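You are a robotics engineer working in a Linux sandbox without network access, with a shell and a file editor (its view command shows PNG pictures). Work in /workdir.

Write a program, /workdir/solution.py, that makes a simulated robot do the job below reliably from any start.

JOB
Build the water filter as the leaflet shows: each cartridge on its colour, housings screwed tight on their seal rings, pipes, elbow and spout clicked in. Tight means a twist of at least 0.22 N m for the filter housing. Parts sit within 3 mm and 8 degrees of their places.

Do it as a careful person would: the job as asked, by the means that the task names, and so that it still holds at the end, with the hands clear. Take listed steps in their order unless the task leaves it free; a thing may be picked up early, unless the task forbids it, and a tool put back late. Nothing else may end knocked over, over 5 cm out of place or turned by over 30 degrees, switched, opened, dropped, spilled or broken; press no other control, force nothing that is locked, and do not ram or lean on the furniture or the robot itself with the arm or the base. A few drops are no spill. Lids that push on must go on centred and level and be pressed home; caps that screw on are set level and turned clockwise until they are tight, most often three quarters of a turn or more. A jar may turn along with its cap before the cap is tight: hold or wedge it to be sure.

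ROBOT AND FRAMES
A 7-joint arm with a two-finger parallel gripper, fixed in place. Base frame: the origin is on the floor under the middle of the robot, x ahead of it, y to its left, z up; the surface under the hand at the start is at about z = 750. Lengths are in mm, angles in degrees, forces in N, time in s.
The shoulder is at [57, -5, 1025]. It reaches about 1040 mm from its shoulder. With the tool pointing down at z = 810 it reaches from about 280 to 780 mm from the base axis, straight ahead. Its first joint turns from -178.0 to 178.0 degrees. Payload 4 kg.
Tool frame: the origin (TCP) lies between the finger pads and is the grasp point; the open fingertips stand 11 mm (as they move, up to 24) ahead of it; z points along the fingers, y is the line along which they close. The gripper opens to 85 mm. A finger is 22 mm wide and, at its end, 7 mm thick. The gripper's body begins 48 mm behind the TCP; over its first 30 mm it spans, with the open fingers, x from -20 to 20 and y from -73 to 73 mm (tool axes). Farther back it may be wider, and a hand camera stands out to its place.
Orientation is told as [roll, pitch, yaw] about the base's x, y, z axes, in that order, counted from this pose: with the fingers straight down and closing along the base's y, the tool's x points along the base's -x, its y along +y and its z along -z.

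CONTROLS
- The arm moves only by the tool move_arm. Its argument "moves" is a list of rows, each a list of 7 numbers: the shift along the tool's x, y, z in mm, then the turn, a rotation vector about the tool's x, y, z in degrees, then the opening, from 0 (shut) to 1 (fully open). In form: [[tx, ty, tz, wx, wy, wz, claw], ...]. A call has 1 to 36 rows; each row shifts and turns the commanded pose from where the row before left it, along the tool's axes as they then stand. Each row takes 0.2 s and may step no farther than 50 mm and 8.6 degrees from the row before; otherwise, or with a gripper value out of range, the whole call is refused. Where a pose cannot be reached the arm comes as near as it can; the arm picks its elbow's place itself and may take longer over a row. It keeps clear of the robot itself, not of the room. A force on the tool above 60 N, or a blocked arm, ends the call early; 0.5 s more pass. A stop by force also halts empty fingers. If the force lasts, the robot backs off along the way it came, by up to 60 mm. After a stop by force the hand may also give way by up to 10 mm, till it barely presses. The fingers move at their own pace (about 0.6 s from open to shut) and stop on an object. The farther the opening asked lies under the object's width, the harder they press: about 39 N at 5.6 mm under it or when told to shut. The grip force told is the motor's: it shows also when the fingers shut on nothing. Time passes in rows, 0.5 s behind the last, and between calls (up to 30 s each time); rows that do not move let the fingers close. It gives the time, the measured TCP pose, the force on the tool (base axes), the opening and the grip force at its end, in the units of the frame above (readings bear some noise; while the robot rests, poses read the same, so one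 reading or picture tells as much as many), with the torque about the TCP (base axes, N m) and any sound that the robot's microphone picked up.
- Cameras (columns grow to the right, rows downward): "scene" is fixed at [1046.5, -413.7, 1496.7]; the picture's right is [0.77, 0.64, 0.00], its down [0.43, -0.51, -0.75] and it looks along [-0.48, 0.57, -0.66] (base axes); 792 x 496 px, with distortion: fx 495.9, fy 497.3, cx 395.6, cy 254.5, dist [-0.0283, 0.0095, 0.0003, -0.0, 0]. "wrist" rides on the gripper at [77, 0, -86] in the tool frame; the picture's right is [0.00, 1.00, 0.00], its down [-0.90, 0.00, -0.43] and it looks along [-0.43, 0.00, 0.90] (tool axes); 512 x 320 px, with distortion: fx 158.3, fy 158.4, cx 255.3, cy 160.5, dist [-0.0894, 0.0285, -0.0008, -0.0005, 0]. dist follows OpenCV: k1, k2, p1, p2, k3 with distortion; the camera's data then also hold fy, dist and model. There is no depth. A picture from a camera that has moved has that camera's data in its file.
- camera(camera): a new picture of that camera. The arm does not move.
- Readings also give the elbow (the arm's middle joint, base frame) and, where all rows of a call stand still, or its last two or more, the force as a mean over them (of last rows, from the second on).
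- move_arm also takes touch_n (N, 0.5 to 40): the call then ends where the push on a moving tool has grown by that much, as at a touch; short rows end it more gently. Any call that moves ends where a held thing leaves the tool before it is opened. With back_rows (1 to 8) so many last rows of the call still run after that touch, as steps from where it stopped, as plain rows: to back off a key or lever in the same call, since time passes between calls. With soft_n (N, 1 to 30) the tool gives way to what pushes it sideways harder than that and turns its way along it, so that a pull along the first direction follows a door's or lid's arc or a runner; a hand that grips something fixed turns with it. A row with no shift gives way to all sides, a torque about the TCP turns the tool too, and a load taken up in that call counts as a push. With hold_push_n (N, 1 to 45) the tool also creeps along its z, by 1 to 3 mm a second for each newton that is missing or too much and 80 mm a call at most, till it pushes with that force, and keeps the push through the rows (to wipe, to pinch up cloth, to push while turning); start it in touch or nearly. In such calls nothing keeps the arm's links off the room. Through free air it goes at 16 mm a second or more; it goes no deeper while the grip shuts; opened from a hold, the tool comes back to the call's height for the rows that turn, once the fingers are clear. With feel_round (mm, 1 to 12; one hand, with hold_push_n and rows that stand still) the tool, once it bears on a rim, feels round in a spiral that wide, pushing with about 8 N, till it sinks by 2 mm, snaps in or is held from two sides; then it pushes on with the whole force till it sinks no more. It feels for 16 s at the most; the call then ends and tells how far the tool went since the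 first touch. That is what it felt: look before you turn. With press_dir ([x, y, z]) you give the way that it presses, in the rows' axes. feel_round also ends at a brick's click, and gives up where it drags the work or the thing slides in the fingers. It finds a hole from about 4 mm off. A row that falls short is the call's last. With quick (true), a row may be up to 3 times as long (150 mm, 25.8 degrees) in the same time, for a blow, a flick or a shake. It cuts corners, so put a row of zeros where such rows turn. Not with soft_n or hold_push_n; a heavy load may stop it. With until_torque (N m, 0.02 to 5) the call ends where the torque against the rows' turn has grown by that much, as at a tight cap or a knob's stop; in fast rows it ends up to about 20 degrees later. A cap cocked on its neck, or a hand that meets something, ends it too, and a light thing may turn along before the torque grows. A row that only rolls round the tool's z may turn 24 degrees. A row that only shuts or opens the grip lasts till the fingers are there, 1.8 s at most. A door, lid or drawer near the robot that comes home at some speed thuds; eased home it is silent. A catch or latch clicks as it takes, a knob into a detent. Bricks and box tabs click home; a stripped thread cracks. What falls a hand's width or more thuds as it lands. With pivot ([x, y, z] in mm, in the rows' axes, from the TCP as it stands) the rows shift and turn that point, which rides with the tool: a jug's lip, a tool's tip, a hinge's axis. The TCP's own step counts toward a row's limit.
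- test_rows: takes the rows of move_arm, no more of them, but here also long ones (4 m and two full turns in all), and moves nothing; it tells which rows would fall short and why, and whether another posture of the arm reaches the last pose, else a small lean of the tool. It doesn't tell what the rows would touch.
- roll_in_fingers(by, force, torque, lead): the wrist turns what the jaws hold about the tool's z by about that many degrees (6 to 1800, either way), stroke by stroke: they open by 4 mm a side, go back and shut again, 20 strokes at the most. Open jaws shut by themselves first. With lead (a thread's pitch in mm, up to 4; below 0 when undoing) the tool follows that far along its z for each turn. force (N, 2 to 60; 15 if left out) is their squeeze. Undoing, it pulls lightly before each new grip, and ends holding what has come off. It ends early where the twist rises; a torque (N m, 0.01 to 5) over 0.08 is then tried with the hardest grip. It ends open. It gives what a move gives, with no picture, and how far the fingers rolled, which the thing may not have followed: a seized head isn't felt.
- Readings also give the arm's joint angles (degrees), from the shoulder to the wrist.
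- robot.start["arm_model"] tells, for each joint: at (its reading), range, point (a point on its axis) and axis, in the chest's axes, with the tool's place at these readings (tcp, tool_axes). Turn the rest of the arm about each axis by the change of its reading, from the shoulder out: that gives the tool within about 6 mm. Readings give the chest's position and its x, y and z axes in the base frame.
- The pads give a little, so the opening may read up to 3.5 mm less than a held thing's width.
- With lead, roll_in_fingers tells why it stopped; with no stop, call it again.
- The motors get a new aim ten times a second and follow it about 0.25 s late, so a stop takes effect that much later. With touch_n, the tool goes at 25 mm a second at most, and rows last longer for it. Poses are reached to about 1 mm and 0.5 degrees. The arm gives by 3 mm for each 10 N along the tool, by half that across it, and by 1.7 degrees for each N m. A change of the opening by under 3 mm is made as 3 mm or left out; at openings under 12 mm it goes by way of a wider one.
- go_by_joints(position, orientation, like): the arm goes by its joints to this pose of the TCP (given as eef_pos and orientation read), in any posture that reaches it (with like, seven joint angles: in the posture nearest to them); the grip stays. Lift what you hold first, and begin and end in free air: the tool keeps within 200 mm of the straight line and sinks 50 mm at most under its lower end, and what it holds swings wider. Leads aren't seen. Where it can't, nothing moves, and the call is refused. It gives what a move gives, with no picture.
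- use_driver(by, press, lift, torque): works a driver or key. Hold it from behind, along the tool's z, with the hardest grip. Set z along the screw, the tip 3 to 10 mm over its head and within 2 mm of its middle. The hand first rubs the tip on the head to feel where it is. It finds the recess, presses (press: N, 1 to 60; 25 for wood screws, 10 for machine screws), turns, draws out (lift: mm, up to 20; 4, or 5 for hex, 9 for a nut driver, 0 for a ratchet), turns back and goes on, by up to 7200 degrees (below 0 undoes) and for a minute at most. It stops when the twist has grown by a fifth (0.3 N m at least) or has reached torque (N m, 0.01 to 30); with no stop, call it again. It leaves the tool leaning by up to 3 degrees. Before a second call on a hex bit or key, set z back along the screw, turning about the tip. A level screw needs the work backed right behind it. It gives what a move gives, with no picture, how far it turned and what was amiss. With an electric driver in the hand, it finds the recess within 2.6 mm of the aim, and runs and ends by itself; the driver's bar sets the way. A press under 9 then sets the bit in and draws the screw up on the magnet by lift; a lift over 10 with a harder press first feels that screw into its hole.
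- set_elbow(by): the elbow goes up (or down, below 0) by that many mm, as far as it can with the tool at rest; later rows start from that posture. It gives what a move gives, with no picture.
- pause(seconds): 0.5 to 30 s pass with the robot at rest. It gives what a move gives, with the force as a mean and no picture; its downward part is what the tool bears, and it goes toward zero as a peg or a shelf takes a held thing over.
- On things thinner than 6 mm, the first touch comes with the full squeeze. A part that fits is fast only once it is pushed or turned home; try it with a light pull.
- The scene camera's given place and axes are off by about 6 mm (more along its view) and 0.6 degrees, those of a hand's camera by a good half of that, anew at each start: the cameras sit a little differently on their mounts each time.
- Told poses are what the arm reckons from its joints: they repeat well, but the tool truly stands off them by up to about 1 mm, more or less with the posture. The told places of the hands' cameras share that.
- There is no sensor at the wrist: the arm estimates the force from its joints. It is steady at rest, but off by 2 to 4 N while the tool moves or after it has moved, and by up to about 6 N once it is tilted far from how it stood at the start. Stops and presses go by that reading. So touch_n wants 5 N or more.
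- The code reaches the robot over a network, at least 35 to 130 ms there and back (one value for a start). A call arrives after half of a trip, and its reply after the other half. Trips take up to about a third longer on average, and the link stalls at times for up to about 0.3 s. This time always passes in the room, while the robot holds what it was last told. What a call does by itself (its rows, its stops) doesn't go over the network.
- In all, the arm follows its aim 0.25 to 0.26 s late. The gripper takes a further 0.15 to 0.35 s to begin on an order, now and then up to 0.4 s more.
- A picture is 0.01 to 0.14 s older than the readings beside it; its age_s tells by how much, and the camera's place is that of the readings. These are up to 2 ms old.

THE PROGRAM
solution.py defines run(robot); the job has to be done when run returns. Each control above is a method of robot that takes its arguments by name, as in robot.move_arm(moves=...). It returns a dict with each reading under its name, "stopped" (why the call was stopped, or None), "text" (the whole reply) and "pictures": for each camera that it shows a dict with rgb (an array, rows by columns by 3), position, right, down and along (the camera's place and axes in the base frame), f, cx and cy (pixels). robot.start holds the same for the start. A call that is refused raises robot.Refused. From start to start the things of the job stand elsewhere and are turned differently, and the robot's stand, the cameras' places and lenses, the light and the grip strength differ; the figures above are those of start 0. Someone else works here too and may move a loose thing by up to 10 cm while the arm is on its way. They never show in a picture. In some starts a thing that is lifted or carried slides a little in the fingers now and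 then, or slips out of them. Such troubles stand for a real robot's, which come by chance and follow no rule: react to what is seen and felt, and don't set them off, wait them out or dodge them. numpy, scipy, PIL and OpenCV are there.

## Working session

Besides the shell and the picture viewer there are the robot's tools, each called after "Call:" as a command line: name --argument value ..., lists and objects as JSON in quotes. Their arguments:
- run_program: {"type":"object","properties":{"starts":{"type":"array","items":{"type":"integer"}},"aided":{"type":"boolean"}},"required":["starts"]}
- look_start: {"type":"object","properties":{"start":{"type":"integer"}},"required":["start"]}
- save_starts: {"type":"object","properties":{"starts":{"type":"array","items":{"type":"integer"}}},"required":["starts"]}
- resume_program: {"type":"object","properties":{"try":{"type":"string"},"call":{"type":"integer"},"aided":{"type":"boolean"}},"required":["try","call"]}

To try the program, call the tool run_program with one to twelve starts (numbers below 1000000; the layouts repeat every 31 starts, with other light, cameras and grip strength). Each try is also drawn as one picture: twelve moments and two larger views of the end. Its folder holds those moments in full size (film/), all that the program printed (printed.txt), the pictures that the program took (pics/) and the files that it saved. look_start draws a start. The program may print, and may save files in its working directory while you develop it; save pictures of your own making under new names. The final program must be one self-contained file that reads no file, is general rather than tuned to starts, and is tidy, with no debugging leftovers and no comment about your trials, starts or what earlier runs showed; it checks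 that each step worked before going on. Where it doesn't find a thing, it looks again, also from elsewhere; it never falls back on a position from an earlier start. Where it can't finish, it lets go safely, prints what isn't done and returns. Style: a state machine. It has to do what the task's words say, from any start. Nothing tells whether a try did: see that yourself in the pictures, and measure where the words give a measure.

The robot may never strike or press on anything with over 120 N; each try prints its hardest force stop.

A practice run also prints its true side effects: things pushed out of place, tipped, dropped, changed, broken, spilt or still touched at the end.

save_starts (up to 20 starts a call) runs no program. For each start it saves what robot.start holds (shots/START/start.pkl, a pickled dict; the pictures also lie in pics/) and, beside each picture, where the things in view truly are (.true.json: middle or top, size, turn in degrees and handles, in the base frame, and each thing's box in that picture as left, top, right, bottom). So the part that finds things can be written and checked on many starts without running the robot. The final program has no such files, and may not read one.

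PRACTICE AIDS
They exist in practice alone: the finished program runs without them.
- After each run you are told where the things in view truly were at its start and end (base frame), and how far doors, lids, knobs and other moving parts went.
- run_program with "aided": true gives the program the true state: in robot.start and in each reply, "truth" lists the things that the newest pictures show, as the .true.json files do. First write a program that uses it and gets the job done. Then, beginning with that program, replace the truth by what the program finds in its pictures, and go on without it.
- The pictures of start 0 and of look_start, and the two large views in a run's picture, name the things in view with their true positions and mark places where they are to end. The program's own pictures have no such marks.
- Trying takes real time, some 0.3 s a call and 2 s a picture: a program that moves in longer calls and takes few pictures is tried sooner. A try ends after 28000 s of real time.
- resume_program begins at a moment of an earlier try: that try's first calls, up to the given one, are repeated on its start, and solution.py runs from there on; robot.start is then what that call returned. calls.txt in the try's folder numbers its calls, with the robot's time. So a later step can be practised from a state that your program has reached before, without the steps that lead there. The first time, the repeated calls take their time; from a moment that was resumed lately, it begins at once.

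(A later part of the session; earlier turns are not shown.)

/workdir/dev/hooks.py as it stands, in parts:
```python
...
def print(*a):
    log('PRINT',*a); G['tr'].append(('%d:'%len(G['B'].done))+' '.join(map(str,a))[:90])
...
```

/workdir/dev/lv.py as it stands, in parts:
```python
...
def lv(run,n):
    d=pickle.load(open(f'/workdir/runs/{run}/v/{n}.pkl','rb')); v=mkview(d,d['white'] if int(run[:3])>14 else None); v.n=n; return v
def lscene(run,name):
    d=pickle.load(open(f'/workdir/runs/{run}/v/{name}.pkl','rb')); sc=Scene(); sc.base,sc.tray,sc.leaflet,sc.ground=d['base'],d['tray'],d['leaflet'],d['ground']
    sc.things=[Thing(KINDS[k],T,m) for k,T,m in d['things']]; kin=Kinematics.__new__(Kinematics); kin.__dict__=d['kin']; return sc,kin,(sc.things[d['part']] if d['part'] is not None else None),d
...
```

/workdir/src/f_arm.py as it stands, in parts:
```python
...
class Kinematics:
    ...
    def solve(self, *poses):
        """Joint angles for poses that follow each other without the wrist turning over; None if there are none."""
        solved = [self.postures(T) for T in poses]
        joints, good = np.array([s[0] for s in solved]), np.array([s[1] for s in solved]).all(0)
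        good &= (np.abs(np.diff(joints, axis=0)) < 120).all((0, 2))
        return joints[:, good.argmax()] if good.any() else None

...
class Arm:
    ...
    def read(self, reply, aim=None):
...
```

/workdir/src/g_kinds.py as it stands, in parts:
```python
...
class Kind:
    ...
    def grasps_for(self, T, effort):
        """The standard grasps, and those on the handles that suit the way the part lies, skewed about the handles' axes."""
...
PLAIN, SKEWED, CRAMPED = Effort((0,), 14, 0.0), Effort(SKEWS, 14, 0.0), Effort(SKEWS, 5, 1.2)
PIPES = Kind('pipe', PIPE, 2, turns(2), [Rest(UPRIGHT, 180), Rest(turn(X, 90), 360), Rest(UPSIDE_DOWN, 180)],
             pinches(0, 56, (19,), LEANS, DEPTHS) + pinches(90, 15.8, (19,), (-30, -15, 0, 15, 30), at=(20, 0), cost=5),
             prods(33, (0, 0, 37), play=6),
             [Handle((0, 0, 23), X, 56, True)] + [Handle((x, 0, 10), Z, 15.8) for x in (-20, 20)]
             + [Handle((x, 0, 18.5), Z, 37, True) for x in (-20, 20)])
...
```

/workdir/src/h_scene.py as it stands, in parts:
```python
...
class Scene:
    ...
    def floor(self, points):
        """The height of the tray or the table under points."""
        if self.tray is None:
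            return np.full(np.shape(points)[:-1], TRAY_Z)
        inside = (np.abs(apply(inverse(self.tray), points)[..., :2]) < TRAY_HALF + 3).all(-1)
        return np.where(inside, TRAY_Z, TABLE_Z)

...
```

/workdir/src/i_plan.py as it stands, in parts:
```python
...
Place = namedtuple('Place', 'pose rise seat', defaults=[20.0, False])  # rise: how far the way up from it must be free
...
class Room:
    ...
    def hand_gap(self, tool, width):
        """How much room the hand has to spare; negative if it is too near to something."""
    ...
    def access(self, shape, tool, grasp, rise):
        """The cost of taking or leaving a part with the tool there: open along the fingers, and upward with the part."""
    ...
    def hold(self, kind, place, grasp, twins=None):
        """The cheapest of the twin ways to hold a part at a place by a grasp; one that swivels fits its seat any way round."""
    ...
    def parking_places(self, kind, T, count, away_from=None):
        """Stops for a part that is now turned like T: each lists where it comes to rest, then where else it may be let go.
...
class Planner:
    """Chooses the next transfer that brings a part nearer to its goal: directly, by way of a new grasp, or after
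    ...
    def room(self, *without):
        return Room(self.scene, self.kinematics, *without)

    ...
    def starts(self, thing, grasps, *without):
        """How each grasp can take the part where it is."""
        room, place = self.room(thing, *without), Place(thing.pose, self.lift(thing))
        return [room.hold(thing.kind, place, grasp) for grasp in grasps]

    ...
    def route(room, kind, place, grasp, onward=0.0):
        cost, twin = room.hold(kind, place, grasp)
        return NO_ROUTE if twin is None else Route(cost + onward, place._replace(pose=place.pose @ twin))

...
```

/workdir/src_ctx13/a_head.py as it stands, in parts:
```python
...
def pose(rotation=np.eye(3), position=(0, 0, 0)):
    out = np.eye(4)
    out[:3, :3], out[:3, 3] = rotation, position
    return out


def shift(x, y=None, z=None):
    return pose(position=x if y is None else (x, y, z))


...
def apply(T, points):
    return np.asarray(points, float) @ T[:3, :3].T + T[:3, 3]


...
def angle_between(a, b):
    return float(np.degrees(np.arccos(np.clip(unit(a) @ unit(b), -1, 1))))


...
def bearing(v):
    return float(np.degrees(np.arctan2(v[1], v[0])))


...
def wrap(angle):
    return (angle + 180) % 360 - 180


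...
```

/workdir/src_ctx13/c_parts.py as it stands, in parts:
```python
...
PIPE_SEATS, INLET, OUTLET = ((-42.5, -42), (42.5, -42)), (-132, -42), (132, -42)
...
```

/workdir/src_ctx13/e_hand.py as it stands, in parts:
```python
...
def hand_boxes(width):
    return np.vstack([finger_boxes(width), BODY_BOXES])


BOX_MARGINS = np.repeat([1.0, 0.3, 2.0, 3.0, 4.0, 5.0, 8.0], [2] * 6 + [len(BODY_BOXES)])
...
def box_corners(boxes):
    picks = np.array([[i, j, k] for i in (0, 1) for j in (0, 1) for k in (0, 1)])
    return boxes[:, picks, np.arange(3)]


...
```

```bash
cd /workdir; cat > dev/t37.py <<'E'
exec(open('/workdir/dev/lv.py').read().split("if __name__")[0])
sc,kin,part,d=lscene('033_start12432','plan63'); pl=Planner(sc,kin); kind=PIPES
goal=Place(sc.base@shift(*PIPE_SEATS[1],38.3),27,True); room=pl.room(part)
print('seat r',np.hypot(*goal.pose[:2,3]),'base yaw rel',wrap(bearing(sc.base[:3,0])-bearing(goal.pose[:3,3])))
routes=[pl.route(room,kind,goal,g) for g in kind.grasps]
for g,r in zip(kind.grasps,routes):
    if np.isfinite(r.cost): print('seat by w%d tilt %d cost %.1f+%.1f'%(g.width,angle_between(g.pose[:3,2],-Z),g.cost,r.cost),g.pose[:3,2].round(2),g.pose[:3,3].round(1))
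stops=room.parking_places(kind,part.pose,3)
for s in stops:
    o=min((room.hold(kind,s[0],g).cost+g.cost+r.cost for g,r in zip(kind.grasps,routes) if np.isfinite(r.cost)),default=np.inf)
    print(s[0].pose[:3,3].round(),s[0].pose[2,:3].round(1),'%.1f'%o,end=' | ')
E
python3 dev/t37.py
```

```text
seat r 781.2690522987762 base yaw rel 100.449952802008
seat by w56 tilt 14 cost 1.1+0.1 [ 0.    0.26 -0.97] [ -0.  -11.2  36.5]
seat by w56 tilt 14 cost 1.1+1.1 [ 0.    0.26 -0.97] [ -0.  -11.2  36.5]
seat by w56 tilt 14 cost 0.6+0.1 [ 0.    0.26 -0.97] [-0.  -9.2 37. ]
seat by w56 tilt 14 cost 0.6+1.1 [ 0.    0.26 -0.97] [-0.  -9.2 37. ]
seat by w56 tilt 14 cost 0.0+0.1 [ 0.    0.26 -0.97] [-0.  -4.7 38.2]
seat by w56 tilt 14 cost 0.0+1.3 [ 0.    0.26 -0.97] [-0.  -4.7 38.2]
seat by w56 tilt 29 cost 1.1+0.5 [ 0.    0.5  -0.87] [ -0.  -14.9  33.2]
seat by w56 tilt 29 cost 1.1+1.1 [ 0.    0.5  -0.87] [ -0.  -14.9  33.2]
seat by w56 tilt 29 cost 0.6+0.5 [ 0.    0.5  -0.87] [ -0.  -12.9  34.4]
seat by w56 tilt 29 cost 0.6+1.1 [ 0.    0.5  -0.87] [ -0.  -12.9  34.4]
seat by w56 tilt 29 cost 0.0+0.5 [ 0.    0.5  -0.87] [-0.  -8.4 37. ]
seat by w56 tilt 29 cost 0.0+1.1 [ 0.    0.5  -0.87] [-0.  -8.4 37. ]
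seat by w56 tilt 45 cost 1.1+1.7 [ 0.    0.71 -0.71] [ -0.  -17.3  29.7]
seat by w56 tilt 45 cost 1.1+1.4 [ 0.    0.71 -0.71] [ -0.  -17.3  29.7]
seat by w56 tilt 45 cost 0.6+1.7 [ 0.    0.71 -0.71] [ -0.  -15.3  31.7]
seat by w56 tilt 45 cost 0.6+1.4 [ 0.    0.71 -0.71] [ -0.  -15.3  31.7]
seat by w56 tilt 45 cost 0.0+1.7 [ 0.    0.71 -0.71] [ -0.  -10.8  36.2]
seat by w56 tilt 45 cost 0.0+1.4 [ 0.    0.71 -0.71] [ -0.  -10.8  36.2]
seat by w56 tilt 59 cost 0.6+3.0 [ 0.    0.87 -0.5 ] [ -0.  -16.1  30.6]
seat by w56 tilt 59 cost 0.6+2.7 [ 0.    0.87 -0.5 ] [ -0.  -16.1  30.6]
seat by w56 tilt 59 cost 0.0+3.0 [ 0.    0.87 -0.5 ] [ -0.  -11.6  38.4]
seat by w56 tilt 59 cost 0.0+2.7 [ 0.    0.87 -0.5 ] [ -0.  -11.6  38.4]
[115. 634. 787.] [ 0.  0. -1.] inf | [115. 634. 787.] [ 0.  0. -1.] inf | [115. 634. 787.] [ 0.  0. -1.] inf | [115. 634. 787.] [ 0.  0. -1.] inf | [115. 652. 758.] [0. 1. 0.] 4.6 | [102. 647. 758.] [0. 1. 0.] 4.6 | [ 97. 634. 758.] [0. 1. 0.] 4.0 | [102. 621. 758.] [0. 1. 0.] inf | [115. 615. 758.] [0. 1. 0.] inf | [128. 621. 758.] [0. 1. 0.] inf | [134. 634. 758.] [0. 1. 0.] 4.0 | [128. 647. 758.] [0. 1. 0.] 4.1 | [202. 687. 787.] [ 0.  0. -1.] inf | [202. 687. 787.] [ 0.  0. -1.] inf | [202. 687. 787.] [ 0.  0. -1.] inf | [202. 687. 787.] [ 0.  0. -1.] inf | [202. 706. 758.] [0. 1. 0.] 4.8 | [189. 700. 758.] [0. 1. 0.] 3.9 | [183. 687. 758.] [0. 1. 0.] inf | [189. 674. 758.] [0. 1. 0.] inf | [202. 669. 758.] [0. 1. 0.] inf | [215. 674. 758.] [0. 1. 0.] inf | [220. 687. 758.] [0. 1. 0.] 3.9 | [215. 700. 758.] [0. 1. 0.] 4.0 | [340. 598. 792.] [ 0.  0. -1.] inf | [340. 598. 792.] [ 0.  0. -1.] inf | [340. 598. 792.] [ 0.  0. -1.] inf | [340. 598. 792.] [ 0.  0. -1.] inf | [340. 616. 763.] [0. 1. 0.] inf | [327. 611. 763.] [0. 1. 0.] 4.8 | [322. 598. 763.]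 [0. 1. 0.] inf | [327. 584. 763.] [0. 1. 0.] inf | [340. 579. 763.] [0. 1. 0.] inf | [353. 584. 763.] [0. 1. 0.] inf | [359. 598. 763.] [0. 1. 0.] inf | [353. 611. 763.] [0. 1. 0.] inf | 
```

```bash
cd /workdir; cat >> dev/t37.py <<'E'
print()
for eff in (PLAIN,SKEWED):
  grasps=kind.grasps_for(part.pose,eff); starts=pl.starts(part,grasps)
  for g,h in zip(grasps,starts):
    if h.twin is not None:
        c=[min(pl.route(room,kind,s[k],g).cost for s in stops if abs(s[0].pose[2,2])<.5) for k in (0,1)]
        if eff is PLAIN or np.isfinite(min(c)): print('w%d'%g.width,g.pose[:3,2].round(2),g.pose[:3,3].round(1),'%.1f %.1f'%(g.cost,h.cost),np.round(c,1))
E
python3 dev/t37.py | tail -n +25 | cut -c1-100 | head -70
```

```text
w56 [-0.   -0.71  0.71] [0.  6.2 5.7] 1.9 2.1 [inf inf]
w56 [-0.   -0.71  0.71] [0.  6.2 7.7] 1.4 2.1 [inf inf]
w56 [-0.   -0.5   0.87] [0.  3.  4.9] 1.9 1.0 [inf inf]
w56 [-0.   -0.5   0.87] [0.  4.1 6.9] 1.4 1.0 [inf inf]
w56 [-0.   -0.26  0.97] [0.  2.3 5.6] 1.9 1.1 [inf inf]
w56 [-0.   -0.26  0.97] [0.  2.3 5.6] 1.9 0.1 [inf inf]
w56 [-0.   -0.26  0.97] [0.  4.5 7.6] 1.4 1.1 [inf inf]
w56 [-0.   -0.26  0.97] [0.  4.5 7.6] 1.4 0.1 [inf inf]
w56 [-0. -0.  1.] [0.  0.  7.7] 1.9 0.0 [inf inf]
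w56 [-0. -0.  1.] [0.  0.  7.7] 1.9 0.0 [inf inf]
w56 [-0. -0.  1.] [0.  0.  9.7] 1.4 0.0 [inf inf]
w56 [-0. -0.  1.] [0.  0.  9.7] 1.4 0.0 [inf inf]
w56 [0.   0.71 0.71] [-0.  -6.2  5.7] 1.9 2.1 [inf inf]
w56 [0.   0.71 0.71] [-0.  -6.2  7.7] 1.4 2.1 [inf inf]
w56 [0.   0.5  0.87] [-0.  -2.9  4.9] 1.9 1.0 [inf inf]
w56 [0.   0.5  0.87] [-0.  -4.1  6.9] 1.4 1.0 [inf inf]
w56 [0.   0.26 0.97] [-0.  -2.3  5.6] 1.9 1.1 [inf inf]
w56 [0.   0.26 0.97] [-0.  -2.3  5.6] 1.9 0.1 [inf inf]
w56 [0.   0.26 0.97] [-0.  -4.5  7.6] 1.4 1.1 [inf inf]
w56 [0.   0.26 0.97] [-0.  -4.5  7.6] 1.4 0.1 [inf inf]
```

```bash
cd /workdir; cat > dev/t37.py <<'E'
exec(open('/workdir/dev/lv.py').read().split("if __name__")[0])
sc,kin,part,d=lscene('033_start12432','plan63'); pl=Planner(sc,kin); kind=PIPES; room=pl.room(part)
stops=room.parking_places(kind,part.pose,3)
grasps=kind.grasps_for(part.pose,PLAIN); starts=pl.starts(part,grasps)
for g,h in list(zip(grasps,starts)):
    if h.twin is not None and abs(g.pose[1,2])>.45 and g.pose[1,2]<0:
        for s in stops[4:12:2]:
            T=s[1].pose@g.pose; b=apply(T,box_corners(hand_boxes(g.opening)))
            print(g.pose[:3,2].round(2),'lean %d'%angle_between(T[:3,2],-Z),'gap %.1f'%room.hand_gap(T,g.opening),(b[...,2]-sc.floor(b)).min(1).round(1),kin.solve(T) is not None,room.access(kind.shape,T,g,20))
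print(BOX_MARGINS)
E
python3 dev/t37.py | cut -c1-150; cat src/e_hand.py | head -50
```

```text
[-0.   -0.71  0.71] lean 44 gap -1.4 [  2.    2.    7.3   7.3  16.2  16.2  24.   24.   25.4  25.4  38.1  38.1  49.   61.8  88.    6.6  37.8  59.7 105.
[-0.   -0.71  0.71] lean 44 gap -1.4 [  2.    2.    7.3   7.3  16.2  16.2  24.   24.   25.4  25.4  38.1  38.1  49.   61.8  88.    6.6  37.8  59.7 105.
[-0.   -0.71  0.71] lean 44 gap -1.4 [  2.    2.    7.3   7.3  16.2  16.2  24.   24.   25.4  25.4  38.1  38.1  49.   61.8  88.    6.6  37.8  59.7 105.
[-0.   -0.71  0.71] lean 44 gap -1.4 [  2.    2.    7.3   7.3  16.2  16.2  24.   24.   25.4  25.4  38.1  38.1  49.   61.8  83.    6.6  37.8  54.7 105.
[-0.   -0.71  0.71] lean 44 gap -1.4 [  2.    2.    7.3   7.3  16.2  16.2  24.   24.   25.4  25.4  38.1  38.1  49.   61.8  88.    6.6  37.8  59.7 105.
[-0.   -0.71  0.71] lean 44 gap -1.4 [  2.    2.    7.3   7.3  16.2  16.2  24.   24.   25.4  25.4  38.1  38.1  49.   61.8  88.    6.6  37.8  59.7 105.
[-0.   -0.71  0.71] lean 44 gap -1.4 [  2.    2.    7.3   7.3  16.2  16.2  24.   24.   25.4  25.4  38.1  38.1  49.   61.8  88.    6.6  37.8  59.7 105.
[-0.   -0.71  0.71] lean 44 gap -1.4 [  2.    2.    7.3   7.3  16.2  16.2  24.   24.   25.4  25.4  38.1  38.1  49.   61.8  83.    6.6  37.8  54.7 105.
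[-0.   -0.5   0.87] lean 59 gap -36.7 [  0.6   0.6   5.7   5.7  10.7  10.7  15.1  15.1  13.9  13.9  22.9  22.9  29.9  32.3  48.3 -28.7   0.7  12.5  88
[-0.   -0.5   0.87] lean 59 gap -36.7 [  0.6   0.6   5.7   5.7  10.7  10.7  15.1  15.1  13.9  13.9  22.9  22.9  29.9  32.3  48.3 -28.7   0.7  12.5  88
[-0.   -0.5   0.87] lean 59 gap -36.7 [  0.6   0.6   5.7   5.7  10.7  10.7  15.1  15.1  13.9  13.9  22.9  22.9  29.9  32.3  48.3 -28.7   0.7  12.5  88
[-0.   -0.5   0.87] lean 59 gap -36.7 [  0.6   0.6   5.7   5.7  10.7  10.7  15.1  15.1  13.9  13.9  22.9  22.9  29.9  32.3  43.3 -28.7   0.7   7.5  88
[-0.   -0.5   0.87] lean 59 gap -35.5 [  1.8   1.8   6.8   6.8  11.8  11.8  16.2  16.2  15.   15.   24.   24.   31.   33.5  49.4 -27.5   1.8  13.7  90
[-0.   -0.5   0.87] lean 59 gap -35.5 [  1.8   1.8   6.8   6.8  11.8  11.8  16.2  16.2  15.   15.   24.   24.   31.   33.5  49.4 -27.5   1.8  13.7  90
[-0.   -0.5   0.87] lean 59 gap -35.5 [  1.8   1.8   6.8   6.8  11.8  11.8  16.2  16.2  15.   15.   24.   24.   31.   33.5  49.4 -27.5   1.8  13.7  90
[-0.   -0.5   0.87] lean 59 gap -35.5 [  1.8   1.8   6.8   6.8  11.8  11.8  16.2  16.2  15.   15.   24.   24.   31.   33.5  44.4 -27.5   1.8   8.7  90
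[1.  1.  0.3 0.3 2.  2.  3.  3.  4.  4.  5.  5.  8.  8.  8.  8.  8.  8.  8. ]
# ---------------------------------------------------------------------------------------------- the hand

FULL_WIDTH, SHUT = 85.0, 2.5


def fingertip(width):
    """How far the fingertips stand ahead of the TCP: the fingers swing forward as they close."""
    return 11 + 0.95 * (np.sqrt(57.15 ** 2 - (width / 2 - 4.9) ** 2) - 43.04)


def finger_boxes(width):
    """Boxes (lowest corner, highest corner) round both fingers in the tool frame; the pads come first."""
    half, tip = width / 2, fingertip(width)
    boxes = []
    for x, inner, outer, back, front in (
            (11, half, half + 7.5, tip - 20, tip),
            (7.5, half + 5, half + 12.5, tip - 20, tip - 4),
            (11, half, half + 13, tip - 38, tip - 20),
            (14, half + 2, half + 22, tip - 46, tip - 34),
            (20, half + 2, half + 32, tip - 60, tip - 42),
            (20, min(half + 2, 0.5 * half + 6), max(half + 32, 58 + 0.3 * half), -95, tip - 60)):
        boxes += [((-x, inner, back), (x, outer, front)), ((-x, -outer, back), (x, -inner, front))]
    return np.array(boxes)


BODY_BOXES = np.array([
    ((-22, -38, -100), (22, 38, -60)),       # palm
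    ((-40, -42, -150), (40, 42, -96)),       # gripper housing
    ((-47, -47, -340), (47, 47, -140)),      # wrist
    ((60, -22, -122), (100, 22, -78)),       # hand camera
    ((30, -15, -140), (80, 15, -102)),       # its bracket
    ((30, -48, -200), (90, 48, -143)),       # sensor head on the wrist
    ((-60, -26, -140), (-30, 26, -88)),      # block opposite the camera
], float)


def hand_boxes(width):
    return np.vstack([finger_boxes(width), BODY_BOXES])


BOX_MARGINS = np.repeat([1.0, 0.3, 2.0, 3.0, 4.0, 5.0, 8.0], [2] * 6 + [len(BODY_BOXES)])
OWN_MARGINS = np.repeat([-0.5, 5.0], [12, len(BODY_BOXES)])  # toward the part that the hand comes for


def box_corners(boxes):
    picks = np.array([[i, j, k] for i in (0, 1) for j in (0, 1) for k in (0, 1)])
    return boxes[:, picks, np.arange(3)]


def box_distance(boxes, points):
```

```bash
cd /workdir; sed -n 283,360p src/k_machine.py; cat src/j_move.py
```

```text
        return fit._replace(support=0.0) if strayed else fit

    def slid_grip(self, view):
        """The best fit of the part if it has slid in the fingers: most likely straight down, else by turning."""
        guess, shiny = view.tool @ self.grip, self.mover.carried.kind is SPOUTS
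        fits = [self.fit_load(view, self.grip, reaches=NEAR)]
        if not shiny or angle_between(guess[:3, 2], Z) < 45:
            fits += [fit_pose(self.mover.load.shape, raised(guess, -drop), [self.unconfused(view)], FALLEN, NEAR) for drop in (6, 12, 18, 26)]
        if not shiny:
            turned = [self.fit_load(view, self.grip, SLID, nudge=np.array([x, 0, z, 0, tilt, 0])) for x, z, tilt in SLIDES]
            fits += [fit._replace(support=fit.support - 0.15) for fit in turned]
        return max(fits, key=lambda each: each.support)

    def examine_load(self, certainty=0.8):
        """Measure how the part sits in the fingers; a small change is believed if the picture supports it that well.

        A slide must show again from higher up, before another background.
        """
        mover, view = self.mover, self.eye.look()
        mover.require(True)
        fit = self.kept_grip(view, self.grip, certainty)
        slid = self.slid_grip(view) if fit.support < 0.8 else fit
        if slid.support > max(fit.support + 0.15, SURE):
            grip = inverse(view.tool) @ slid.pose
            mover.lift(30)
            view = self.eye.look()
            fit, again = (self.kept_grip(view, each, certainty) for each in (self.grip, grip))
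            if again.support > max(fit.support + 0.1, SURE):
                fit, self.grip = again, inverse(view.tool) @ again.pose
                mover.load = mover.load._replace(pose=self.grip)
        if fit.support > certainty:
            mover.load = mover.load._replace(pose=inverse(view.tool) @ fit.pose)
        mover.carried.pose = view.tool @ mover.load.pose
        return view

    def goal_tool(self):
        place = self.transfer.place
        return place.pose @ (self.step.seating.poise if place.seat else UPRIGHT) @ inverse(self.mover.load.pose)

    def align(self, height, offset=(0, 0)):
        """Look at the part and the base together, and bring the part over its seat at a height above its goal."""
        scene, place = self.scene, self.transfer.place
        fit = scene.refit_base([self.examine_load()])
        if fit.support < 0.22 and fit.sought > 25:
            raise Trouble('the base is no longer where it was')
        if fit.support > LIKELY:
            self.transfer = self.transfer._replace(place=place._replace(pose=fit.pose @ inverse(scene.base) @ place.pose))
            scene.move_base(fit.pose)
        self.check_room()
        sight = bearing(place.pose[:3, 3] - (self.arm.tool @ self.eye.mount)[:3, 3])
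        self.mover.require(self.arm.move(shift(apply(turn(Z, sight), (*offset, height))) @ self.goal_tool(), 7, rest=1, touch_n=9))

    def check_room(self):
        if self.mover.room().hand_gap(self.goal_tool(), self.arm.width) < -2.5:
            raise Trouble('the part sits too badly in the fingers')

    def carry(self):
        place = self.transfer.place
        self.examine_load(0.55)
        self.grip = self.mover.load.pose
        self.check_room()
        self.mover.travel(raised(self.goal_tool(), place.rise))
        return State.SEAT if place.seat else State.SET_DOWN

    def set_down(self):
        """Lower the part until it touches, and let it go."""
        arm, mover = self.arm, self.mover
        self.examine_load(0.65)
        goal = self.goal_tool()
        mover.require(arm.move(raised(goal, 8), touch_n=8))
        free = arm.settle()
        arm.sink(goal, free, 3.5, -8)
        arm.unload(free)
        mover.require(True)
        thing = mover.carried
        mover.let_go()
        thing.pose = thing.kind.lying(thing.pose, self.scene.floor(thing.middle))
        return State.LOCATE
# ---------------------------------------------------------------------------------------------- moving about


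class Mover:
    """Takes the hand, and the part that it holds, from place to place and looks at things."""

    def __init__(self, arm, eye, scene):
        self.arm, self.eye, self.scene = arm, eye, scene
        self.carried = self.load = None

    def room(self):
        return Room(self.scene, self.arm.kinematics, self.carried)

    def holds(self):
        return self.load is not None and self.arm.width > max(SHUT, self.load.width - 6)

    def require(self, arrived):
        if self.load and not self.holds():
            raise Trouble(f'the {self.carried.kind.name} slipped out of the fingers')
        if not arrived:
            raise Trouble(f'a move ended early: {self.arm.stopped or "out of reach"}')

    def travel(self, target):
        """Rise, swing over at the travelling height and come down to the target."""
        arm, room = self.arm, self.room()
        step = 25.0 if self.load else 40.0
        high, end = (room.overhead(T, arm.width, self.load) for T in (arm.tool, target))
        solved = arm.kinematics.solve(end)
        if solved is None:
            raise Trouble('the place is out of reach')
        if np.linalg.norm(high[:3, 3] - arm.tool[:3, 3]) > 3:
            self.require(arm.move(high, step) or np.linalg.norm(arm.force) < 15)
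        count = int(max(np.abs(solved[0] - arm.joints).max() / 6.5, np.linalg.norm(end[:3, 3] - arm.tool[:3, 3]) / step)) + 1
        shares = np.linspace(0, 1, count + 1)[:, None]
        path = arm.kinematics.forward(arm.joints + shares * (solved[0] - arm.joints))
        offset = untwist(inverse(path[0]) @ arm.tool)
        path = [room.overhead(T @ twist(offset * (1 - share)), arm.width, self.load) for T, share in zip(path[1:-1], shares[1:])]
        if not arm.follow(path + [end]):
            self.require(np.linalg.norm(arm.force) < 15)
            self.require(arm.move(room.overhead(raised(arm.tool, 50), arm.width, self.load), step) or np.linalg.norm(arm.force) < 15)
            self.require(arm.go_by_joints(room.overhead(raised(end, 50), arm.width, self.load), solved[0]))
            self.require(arm.move(end, step))
        if end[2, 3] > target[2, 3] + 0.5:
            self.require(arm.move(target, 15, touch_n=15))
        self.require(True)

    def viewpoint(self, point, height, aside=0.0, azimuth=0.0, leans=(0, 15, 30, 45)):
        """A tool pose whose camera looks down on a point, from a little to its side; as near to that as the arm can."""
        kinematics, radial, room = self.arm.kinematics, bearing(point), self.room()
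        for outward, share in product((0, 60, 120), (1, 0.75, 0.5, 0)):
            facing, tools = radial + share * azimuth, []
            for lean in leans:
                tool = pointing((0, 0, 0), facing, lean)
                camera = point + height * (Z - np.tan(np.radians(lean - 8)) * heading(facing))
                camera += aside * heading(radial + 90) + outward * heading(radial)
                tools.append(shift(camera - (tool @ self.eye.mount)[:3, 3]) @ tool)
            for tool in sorted(tools, key=lambda T: max(kinematics.stretch(T), kinematics.span - 10)):
                tool = room.overhead(tool, self.arm.width, self.load)
                if kinematics.solve(tool) is not None:
                    return tool
        raise Trouble('the place cannot be looked at')

    def look_at(self, point, height=240.0, **options):
        self.travel(self.viewpoint(point, height, **options))
        return self.eye.look()

    def close_on(self, thing, grasp, tool, thinnest=np.inf):
        """Come at a part along the fingers and close them on it; `thinnest` admits a grip on a thinner stretch of it."""
        arm = self.arm
        self.require(arm.move(backed(tool, 14), 16, touch_n=15))
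        self.require(arm.move(tool, 7, rest=1, touch_n=9) or np.linalg.norm((arm.tool - tool)[:3, 3]) < 1.5)
        arm.set_opening(0)
        arm.follow([arm.aim], rest=1)
        if not min(grasp.width, thinnest) - 4.5 < arm.width < grasp.width + 4:
            closed = arm.width
            arm.set_opening(grasp.opening)
            raise Trouble(f'the fingers closed to {closed:.0f} mm, not on the {thing.kind.name}')
        held = inverse(arm.tool) @ thing.pose
        self.carried, self.load = thing, Load(thing.kind.shape, shift(0, -(held @ grasp.pose)[1, 3], 0) @ held, arm.width)

    def lift(self, height):
        """Lift the part straight up; tells whether it came free, and stops pulling if it holds fast."""
        arm, free = self.arm, self.arm.force
        stuck = not arm.rise(height, step=5, touch_n=11) and arm.force[2] < free[2] - 5
        self.require(True)
        if stuck:
            arm.unload(free)
        return not stuck

    def let_go(self):
        """Open the fingers as far as there is room, and draw them back."""
        arm, room, thing = self.arm, self.room(), self.carried
        skin = apply(self.load.pose, self.load.shape.skin)
        way = [arm.tool, *straight(arm.tool, backed(arm.tool, STAND_OFF), 15)]

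        def clear(width):
            own = min(box_distance(finger_boxes(width), skin + [0, 0, back]).min() for back in range(0, int(STAND_OFF), 6))
            return min(own - 2, *(room.hand_gap(T, width) for T in way), 3.0)

        thing.pose = arm.tool @ self.load.pose
        self.carried = self.load = None
        arm.set_opening(max((min(arm.width + play, FULL_WIDTH) for play in (20, 15, 10)), key=clear))
        self.require(arm.move(backed(arm.tool, STAND_OFF), 12))
```

```bash
cd /workdir; cat src/d_view.py; sed -n 1,138p src/b_shape.py
```

```text
# ---------------------------------------------------------------------------------------------- pictures

TRAY_TINT, WOOD_TINT = np.array([-0.215, 0.215, -0.60]), np.array([0.095, -0.30, -0.32])


def tints(rgb):
    """Per pixel: log red/green, log blue/green and log brightness."""
    logs = np.log(cv2.GaussianBlur(rgb.astype(np.float32), (0, 0), 0.6) + 4)
    return np.dstack([logs[..., 0] - logs[..., 1], logs[..., 2] - logs[..., 1], logs.mean(2)])


def white_point(tint):
    """The tint that white has in a picture, judged by the tray; None if too little of that shows.

    Whatever the colour cast, the hues of the tray, the table and white things lie the same way to each other.
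    """
    pixels = tint[::2, ::2].reshape(-1, 3)
    pixels = pixels[pixels[:, 2] > 3.4]
    hues, casts = KDTree(pixels[::4, :2]), lattice(*[np.linspace(-0.3, 0.3, 31)] * 2, [0])[:, :2]
    counts = [hues.query_ball_point(casts + hue, 0.04, return_length=True) for hue in (TRAY_TINT[:2], WOOD_TINT[:2], (0, 0))]
    likelihood = np.log(np.array(counts) + 15).T @ [1.5, 1, 1] - (casts ** 2).sum(1) / 0.2 ** 2
    guess = TRAY_TINT[:2] + casts[likelihood.argmax()]
    for width in (0.1, 0.07, 0.05):
        near = pixels[np.linalg.norm(pixels[:, :2] - guess[:2], axis=1) < width]
        if len(near) < 600:
            return None
        guess = np.median(near, axis=0)
    return guess - TRAY_TINT


class View:
    """A picture with its camera model and, per pixel, how well it matches each colour."""

    def __init__(self, picture, whites):
        """whites: the white points of this camera's pictures so far; this one's is added."""
        self.told = pose(np.array([picture['right'], picture['down'], picture['along']]).T, picture['position'])
        self.told[:3, :3] = Rotation.from_matrix(self.told[:3, :3]).as_matrix()
        self.pose = self.told
        self.focus = np.array([picture['f'], picture.get('fy', picture['f'])])
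        self.centre = np.array([picture['cx'], picture['cy']])
        self.lens = np.array(picture.get('dist', np.zeros(5)), float)
        self.rgb = np.array(picture['rgb'], np.uint8)
        self.free = np.ones(self.rgb.shape[:2], np.uint8)
        self.screens = []  # (shape, pose) of solids that hide what lies behind them
        tint = tints(self.rgb)
        own = white_point(tint)
        if own is not None:
            whites.append(own)
        self.white = np.median(whites, axis=0) if whites else np.array([-0.04, 0.03, 5.0])
        if own is not None:
            self.white[2] = (self.white[2] + own[2]) / 2
        red, blue, light = np.moveaxis(tint - self.white.astype(np.float32), 2, 0)
        hue = np.hypot(red, blue + 0.02)
        neutral = ramp(hue, 0.22, 0.12)
        slate = ramp(np.hypot(red - TRAY_TINT[0], blue - TRAY_TINT[1]), 0.14, 0.08)
        wood = ramp(np.hypot(red - WOOD_TINT[0], blue - WOOD_TINT[1]), 0.14, 0.08)
        blend = np.minimum(*(cv2.dilate(cv2.erode(match, np.ones((3, 3))), np.ones((7, 7))) for match in (slate, wood)))  # looks grey
        self.match = {
            WHITE: neutral * ramp(light, -0.85, -0.45),
            PALE: neutral * ramp(light, -1.4, -1.0),
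            GREY: neutral * ramp(light, -1.6, -1.3) * ramp(light, -0.15, -0.45),
            BLACK: ramp(hue, 0.27, 0.17) * ramp(light, -0.55, -0.85),
            CHROME: np.maximum(ramp(hue, 0.24, 0.12) * ramp(light, -1.2, -0.7) * (1 - blend), ramp(light, -0.12, 0.1) * (1 - wood)),
            BLUE: ramp(blue, 0.28, 0.42),
            GREEN: ramp(red, -0.12, -0.28) * ramp(blue, 0.08, -0.08),
            RED: ramp(red, 0.14, 0.32),
            SLATE: slate,
            GROUND: np.maximum(slate, wood),
            SHADE: ramp(light, -0.1, -1.2),
        }

    def project(self, points, camera=None):
        """The pixels of points; those that the lens cannot show land far outside the picture."""
        camera = self.pose if camera is None else camera
        local = (points - camera[:3, 3]) @ camera[:3, :3]
        depth = np.maximum(local[..., 2], 1e-3)
        x, y = np.clip(local[..., 0] / depth, -3, 3), np.clip(local[..., 1] / depth, -3, 3)
        k1, k2, p1, p2, k3 = self.lens
        rr = x * x + y * y
        capped = np.minimum(rr, 3.6)
        scale = 1 + capped * (k1 + capped * (k2 + capped * k3))
        return np.stack([x * scale + 2 * p1 * x * y + p2 * (rr + 2 * x * x),
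                         y * scale + 2 * p2 * x * y + p1 * (rr + 2 * y * y)], -1) * self.focus + self.centre

    def rays(self, pixels):
        matrix = np.array([[self.focus[0], 0, self.centre[0]], [0, self.focus[1], self.centre[1]], [0, 0, 1]])
        flat = cv2.undistortPointsIter(np.reshape(pixels, (-1, 1, 2)).astype(float), matrix, self.lens, None, None,
                                       (cv2.TERM_CRITERIA_COUNT, 12, 0))[:, 0]
        return unit(np.c_[flat, np.ones(len(flat))]) @ self.pose[:3, :3].T

    @staticmethod
    def sample(image, pixels):
        """An image's values at an array (rows, columns, 2) of pixels; zero outside it."""
        return cv2.remap(image, pixels.astype(np.float32), None, cv2.INTER_LINEAR)

    def shows(self, pixels):
        return self.sample(self.free, pixels) > 0

    def without(self, pieces, screens=()):
        """The same view with the pixels left out that convex pieces (arrays of points) cover."""
        view = copy(self)
        view.free, view.screens = self.free.copy(), list(screens)
        for points in pieces:
            points = points[(points - self.pose[:3, 3]) @ self.pose[:3, 2] > 5]
            if len(points):
                outline = cv2.convexHull(np.int32(self.project(points) * 8))
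                cv2.fillConvexPoly(view.free, outline, 0, shift=3)
                cv2.polylines(view.free, [outline], True, 0, 2, shift=3)
        return view


# ---------------------------------------------------------------------------------------------- fitting

FAR, NEAR = (6, 5, 4, 3, 2, 2), (4, 3, 2, 2)  # how many pixels away the edges are sought, round after round

# weights: how clearly an edge was found; contrasts: how well the colours on its two sides can be told apart
Edges = namedtuple('Edges', 'view points pixels normals weights contrasts sections')

# support: the share of the sought edges that was found in place, where those that cannot show count little;
# proof: the same share, where they count fully, only edges with a change of colour are taken as found, and the colours must fit
Fit = namedtuple('Fit', 'pose support proof sought')


def visible_contours(view, shape, T):
    """Points where the shape's colour should end in a view: places, pixels, outward normals, rods and the colours beyond."""
    eye = apply(inverse(T), view.pose[:3, 3])
    pixel_size = np.linalg.norm(eye - shape.middle) / view.focus[0]
    points, tangents, rods = shape.contours(eye, max(2.0 * pixel_size, shape.reach / 40))
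    colours = shape.colour[rods]
    depth = np.linalg.norm(points - eye, axis=1)
    aside = unit(np.cross(tangents, points - eye)) * (depth / view.focus[0])[:, None]
    probes = [shape.cast(eye, unit(points + step * aside - eye))[1] for step in (-1.5, -0.4, 0.4, 1.5)]
    keep = (probes[0] == probes[1]) & (probes[2] == probes[3]) & (probes[1] != probes[2])
    keep &= shape.cast(eye, unit(points - eye))[0] > depth - 3
    for (screen, place), step in product(view.screens, (-1.5, 1.5)):
        relative = inverse(place) @ T
        keep &= screen.cast(apply(relative, eye), unit(points + step * aside - eye) @ relative[:3, :3].T)[0] > depth - 1.5
    flip = probes[2] == colours
    keep &= (flip | (probes[1] == colours)) & (colours < SHADE)
    beyond = np.where(flip, probes[1], probes[2])[keep]
    aside = np.where(flip[:, None], -aside, aside)[keep]
    points, tangents, rods = points[keep], tangents[keep], rods[keep]
    world = apply(T, points)
    pixels = view.project(world)
    along = unit(view.project(apply(T, points + 0.1 * tangents)) - pixels)
    normals = along[:, ::-1] * [1, -1]
    normals *= np.sign(((view.project(apply(T, points + aside)) - pixels) * normals).sum(1))[:, None]
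    keep = np.ones(len(points), bool)
    if len(points):
        keep = view.shows(pixels[:, None] + normals[:, None] * [[-2], [2]]).all(1)
    return points[keep], pixels[keep], normals[keep], rods[keep], beyond[keep]


def find_edges(view, shape, T, reach):
    """Search across the shape's expected contours, up to `reach` pixels, for the true ones."""
    points, pixels, normals, rods, beyond = visible_contours(view, shape, T)
    colours, sections = shape.colour[rods], shape.section[rods]
    if not len(points):
        return Edges(view, points, pixels, normals, np.zeros(0), np.zeros(0), sections)
    steps = np.arange(-2 * reach - 6, 2 * reach + 7) / 2
    lines = pixels[:, None] + steps[None, :, None] * normals[:, None]
    along = normals[:, None, ::-1] * [1, -1]
    image = view.rgb.astype(np.float32) / np.exp(view.white[2])
    profile = sum(view.sample(image, lines + side * along) for side in (-0.8, 0, 0.8)) / 3
    on_white = (colours == CHROME) & (view.sample(view.match[WHITE], lines[:, -8:]).min(1) > 0.6)
    shiny = (colours == CHROME) & ~on_white
    profile[shiny] *= 0.55 / (profile[shiny].mean(2, keepdims=True) + 0.02)  # highlights would outshine the true edges
    change = np.zeros_like(profile)
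    change[:, 1:-1] = profile[:, 2:] - profile[:, :-2]
    grey = change.mean(2, keepdims=True)
    slope = np.sqrt(grey[..., 0] ** 2 + 4 * ((change - grey) ** 2).sum(2))
    inside = np.zeros(lines.shape[:2], np.float32)
    for colour in np.unique(colours):
        inside[colours == colour] = view.sample(view.match[colour], lines[colours == colour])
    if (beyond == SHADE).any():
        inside[beyond == SHADE] = 1 - view.sample(view.match[SHADE], lines[beyond == SHADE])
    if on_white.any():
        inside[on_white] = np.minimum(2 * view.sample(view.match[SHADE], lines[on_white]), 1)
    inner, outer = (cv2.filter2D(inside, -1, np.array([[1] * 4 + [0] * 7], np.float32)[:, ::side] / 4) for side in (1, -1))
    alike = np.minimum(inner, outer)
    score = np.sqrt(slope) * (inner - alike) + 0.3 * np.sqrt(np.maximum(slope - 0.08, 0)) * alike
    mirrors = shiny & (np.abs(shape.axis[rods] @ T[2, :3]) > 0.8)  # upright chrome takes the colours of the ground
    score[mirrors] = np.maximum(score[mirrors], 0.4 * np.sqrt(np.maximum(slope[mirrors] - 0.04, 0)))
    score *= view.shows(lines) * (np.abs(steps) <= reach)
    best = (score * np.exp(-0.5 * (steps / reach) ** 2)).argmax(1)
    rows = np.arange(len(points))
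    best = np.clip(best, 3, len(steps) - 4)
    strength = score[rows, best]
    best += slope[rows[:, None], best[:, None] + np.arange(-2, 3)].argmax(1) - 2
    before, peak, after = (slope[rows, best + k] for k in (-1, 0, 1))
    offset = steps[best] + 0.25 * np.clip((before - after) / np.minimum(before - 2 * peak + after, -1e-6), -1, 1)
    contrasts = ramp(alike[:, len(steps) // 2], 0.9, 0.6)
    return Edges(view, points, pixels + offset[:, None] * normals, normals, ramp(strength, 0.02, 0.15), contrasts, sections)


def edge_errors(edges, T, camera=None):
    return ((edges.view.project(apply(T, edges.points), camera) - edges.pixels) * edges.normals).sum(1)


def softened(errors, scale):
    """Errors whose squares grow only slowly beyond `scale`, so that false edges count little."""
    return np.sign(errors) * scale * np.sqrt(np.log1p((errors / scale) ** 2))


def colour_share(shape, T, views):
    """How much of the shape's picture has the colours that it should have."""
    points, matches = np.vstack(shape.cores), [np.zeros(1)]
    for view in views:
        eye, pixels = apply(inverse(T), view.pose[:3, 3]), view.project(apply(T, points))[None]
        colours = np.where(view.shows(pixels)[0], shape.cast(eye, unit(points - eye))[1], NOTHING)
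        matches += [view.sample(view.match[colour], pixels)[0, colours == colour] for colour in set(shape.colour) - {SHADE, CLEAR}]
    return np.concatenate(matches).mean()


def fit_pose(shape, guess, views, slack, reaches=FAR, frame=None, nudge=np.zeros(6)):
    """Fit a shape to its edges in the views.

    slack tells how far the pose is expected to differ from the guess: shifts along and turns about the axes of
    `frame` (by default level, at the shape's middle). The search begins `nudge` away from the guess.
    """
    frame = shift(apply(guess, shape.middle)) if frame is None else frame
    relative, slack = inverse(frame) @ guess, np.r_[slack, 0.6 if CHROME in shape.colour else 0.15]
    state = np.r_[nudge, 0.0]  # the last entry is how much wider than the shape its picture is, in pixels
    found = []

    def errors(state):
        T = frame @ twist(state) @ relative
        return np.concatenate([edge_errors(edges, T) + state[6] for edges in found])

    for reach in reaches:
        found = [find_edges(view, shape, frame @ twist(state) @ relative, reach) for view in views]
        weights = np.concatenate([edges.weights for edges in found])
        if np.count_nonzero(weights) < 6:
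            return Fit(guess, 0.0, 0.0, len(weights))
        for _ in range(3):
            now = errors(state)
            slopes = np.array([(errors(state + step) - now) / 0.05 for step in 0.05 * np.eye(7)]).T
            trust = weights / (1 + (now / (0.25 * reach)) ** 2) / 0.6 ** 2
            stiffness = (slopes.T * trust) @ slopes + np.diag(slack ** -2.0)
            state = state - np.linalg.solve(stiffness, (slopes.T * trust) @ now + state / slack ** 2)
    sections, contrasts = np.concatenate([edges.sections for edges in found]), np.concatenate([edges.contrasts for edges in found])
    agreeing = np.sqrt(weights) * (np.abs(errors(state)) < 1.0)

    def share(hits, counts):
        """The share of hits, held down by the section that has the fewest."""
        overall = hits.sum() / counts.sum()
        return float(np.sqrt(overall * ((np.bincount(sections, hits) + 3 * overall) / (np.bincount(sections, counts) + 3)).min()))

    T = frame @ twist(state) @ relative
    proof = share(agreeing * contrasts, np.ones(len(agreeing))) * ramp(colour_share(shape, T, views), 0.55, 0.82)
    return Fit(T, share(agreeing, np.maximum(agreeing, 0.25 + 0.75 * contrasts)), proof, len(agreeing))


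# ---------------------------------------------------------------------------------------------- shapes

WHITE, PALE, GREY, BLACK, CHROME, BLUE, GREEN, RED, SLATE, GROUND, SHADE, CLEAR = range(12)
NOTHING = -1
HORIZON = 20.0  # gaps wider than this count as free

Rod = namedtuple('Rod', 'start end radius colour bore', defaults=[0.0])


def post(low, high, radius, colour, bore=0.0, at=(0, 0)):
    return Rod((*at, low), (*at, high), radius, colour, bore)


class Shape:
    """A solid made of coloured rods and tubes; blocks are points on further convex pieces, which only take up room."""

    def __init__(self, rods, blocks=(), backdrop=NOTHING):
        self.rods, self.backdrop = rods, backdrop
        self.start = np.array([rod.start for rod in rods], float)
        span = np.array([rod.end for rod in rods], float) - self.start
        self.length, self.axis = np.linalg.norm(span, axis=1), unit(span)
        self.radius, self.colour, self.bore = (np.array(column) for column in list(zip(*rods))[2:])
        self.section = 2 * self.colour + ((self.colour == CHROME) & (self.radius > 6))  # each must show for a fit to count
        self.pieces = [self.mantle(i, 4.0) for i in range(len(rods))] + list(blocks)
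        self.skin = np.vstack(self.pieces)
        self.cores = [self.core(i) for i in range(len(rods))]
        self.middle = (self.skin.min(0) + self.skin.max(0)) / 2
        self.reach = np.linalg.norm(self.skin - self.middle, axis=1).max()

    def circle(self, index, radius, spacing):
        """Radial directions round a rod, about `spacing` apart at that radius."""
        axis = self.axis[index]
        u = unit(np.cross(axis, X if abs(axis[0]) < 0.9 else Y))
        angles = np.linspace(0, 2 * np.pi, 4 * max(2, round(np.pi * radius / spacing / 2)), endpoint=False)
        return np.outer(np.cos(angles), u) + np.outer(np.sin(angles), np.cross(axis, u))

    def mantle(self, index, spacing):
        """Points on a rod's surface."""
        rod = self.rods[index]
        line = np.linspace(rod.start, rod.end, 2 + int(self.length[index] / spacing / 1.5))
        points = [line[:, None] + rod.radius * self.circle(index, rod.radius, spacing)]
        for radius in np.arange(rod.radius - spacing, rod.bore - 1, -spacing):
            points.append(line[[0, -1], None] + radius * self.circle(index, radius, spacing))
        return np.vstack([ring.reshape(-1, 3) for ring in points])

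    def core(self, index):
        """Points well within a rod."""
        rod = self.rods[index]
        line = np.linspace(rod.start, rod.end, 3 + 2 * int(self.length[index] / 8))[1:-1]
        radius = (rod.radius + rod.bore) / 2 if rod.bore else 0.7 * rod.radius
        return (line[:, None] + radius * self.circle(index, radius, 10)).reshape(-1, 3) if rod.radius > 12 else line

    def knots(self):
        """Points on the rods' axes, well apart and the thickest first, each with its rod's radius."""
        knots = []
        for rod, share in product(sorted(self.rods, key=lambda rod: -rod.radius), (0.5, 0.15, 0.85)):
            point = np.add(rod.start, share * np.subtract(rod.end, rod.start))
            if all(np.linalg.norm(point - other) > 24 for other, _ in knots):
                knots.append((point, rod.radius))
        return knots

    def distance(self, points):
        """The distance of points from the solid; negative inside."""
        offset = np.asarray(points)[:, None] - self.start
        along = np.einsum('nmk,mk->nm', offset, self.axis)
        radial = np.sqrt(np.maximum(np.einsum('nmk,nmk->nm', offset, offset) - along ** 2, 0))
        across = np.maximum(radial - self.radius, np.where(self.bore > 0, self.bore - radial, -np.inf))
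        beyond = np.maximum(-along, along - self.length)
        outside = np.hypot(np.maximum(across, 0), np.maximum(beyond, 0))
        return (outside + np.minimum(np.maximum(across, beyond), 0)).min(1)

    def gap(self, T, points):
        """The distance from the solid with the pose T to the nearest of the points, up to HORIZON."""
        near = points[np.linalg.norm(points - apply(T, self.middle), axis=1) < self.reach + HORIZON]
        return self.distance(apply(inverse(T), near)).min(initial=HORIZON)

    def cast(self, eye, rays):
        """How far unit rays from the eye go until they hit, and the colour that they hit."""
        offset = eye - self.start
        height = np.einsum('mk,mk->m', offset, self.axis)
        offset = offset - height[:, None] * self.axis
        climb = rays @ self.axis.T
        climb = np.where(np.abs(climb) < 1e-6, 1e-6, climb)
        ends = -height / climb, (self.length - height) / climb
        square = np.maximum(1 - climb ** 2, 1e-9)
        nearest = -(rays @ offset.T) / square
        miss = np.einsum('mk,mk->m', offset, offset) - nearest ** 2 * square

        def crossing(radius):
            half = np.sqrt(np.maximum(radius ** 2 - miss, 0) / square)
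            return nearest - half, nearest + half

        (near, far), (bore_near, bore_far) = crossing(self.radius), crossing(self.bore)
        enter, leave = np.maximum(near, np.minimum(*ends)), np.minimum(far, np.maximum(*ends))
        hollow = (self.bore > 0) & (enter > bore_near) & (enter < bore_far)
        enter = np.where(hollow, bore_far, enter)
        enter = np.where((enter < leave) & (enter > 0), enter, np.inf)
        rows, first = np.arange(len(rays)), enter.argmin(1)
        depth = enter[rows, first]
        colour = np.where(hollow[rows, first], SHADE, self.colour[first])
        return depth, np.where(np.isfinite(depth), colour, self.backdrop)

    def contours(self, eye, spacing):
        """Points on the rods' rims and flanks as seen from the eye, with tangents and the rods' numbers."""
        points, tangents, owners = [], [], []

        def add(new, tangent, owner):
            points.append(new)
            tangents.append(np.broadcast_to(tangent, new.shape))
            owners.append(np.full(len(new), owner))

        for i, rod in enumerate(self.rods):
            start, axis, length = self.start[i], self.axis[i], self.length[i]
            for radius in (rod.radius, rod.bore) if rod.bore else (rod.radius,):
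                ring = self.circle(i, radius, spacing)
                for along in (0, length):
                    add(start + along * axis + radius * ring, np.cross(axis, ring), i)
            toward = (eye - start) - axis * ((eye - start) @ axis)
            cosine = rod.radius / max(np.linalg.norm(toward), 1e-6)
            if cosine < 1:
                count = max(1, round(length * np.linalg.norm(toward) / np.linalg.norm(eye - start) / spacing))
                line = start + np.outer((np.arange(count) + 0.5) / count * length, axis)
                for side in (-1, 1):
                    out = unit(toward) * cosine + side * np.cross(axis, unit(toward)) * np.sqrt(1 - cosine ** 2)
                    add(line + rod.radius * out, axis, i)
        return np.vstack(points), np.vstack(tangents), np.concatenate(owners)


def lattice(xs, ys, zs):
    return np.stack(np.meshgrid(xs, ys, zs, indexing='ij'), -1).reshape(-1, 3).astype(float)


def outline(half_x, half_y, z, spacing):
    """Points round a level rectangle."""
    xs, ys = (np.linspace(-half, half, 2 + int(2 * half / spacing)) for half in (half_x, half_y))
    return np.vstack([lattice(xs, [-half_y, half_y], [z]), lattice([-half_x, half_x], ys[1:-1], [z])])
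```

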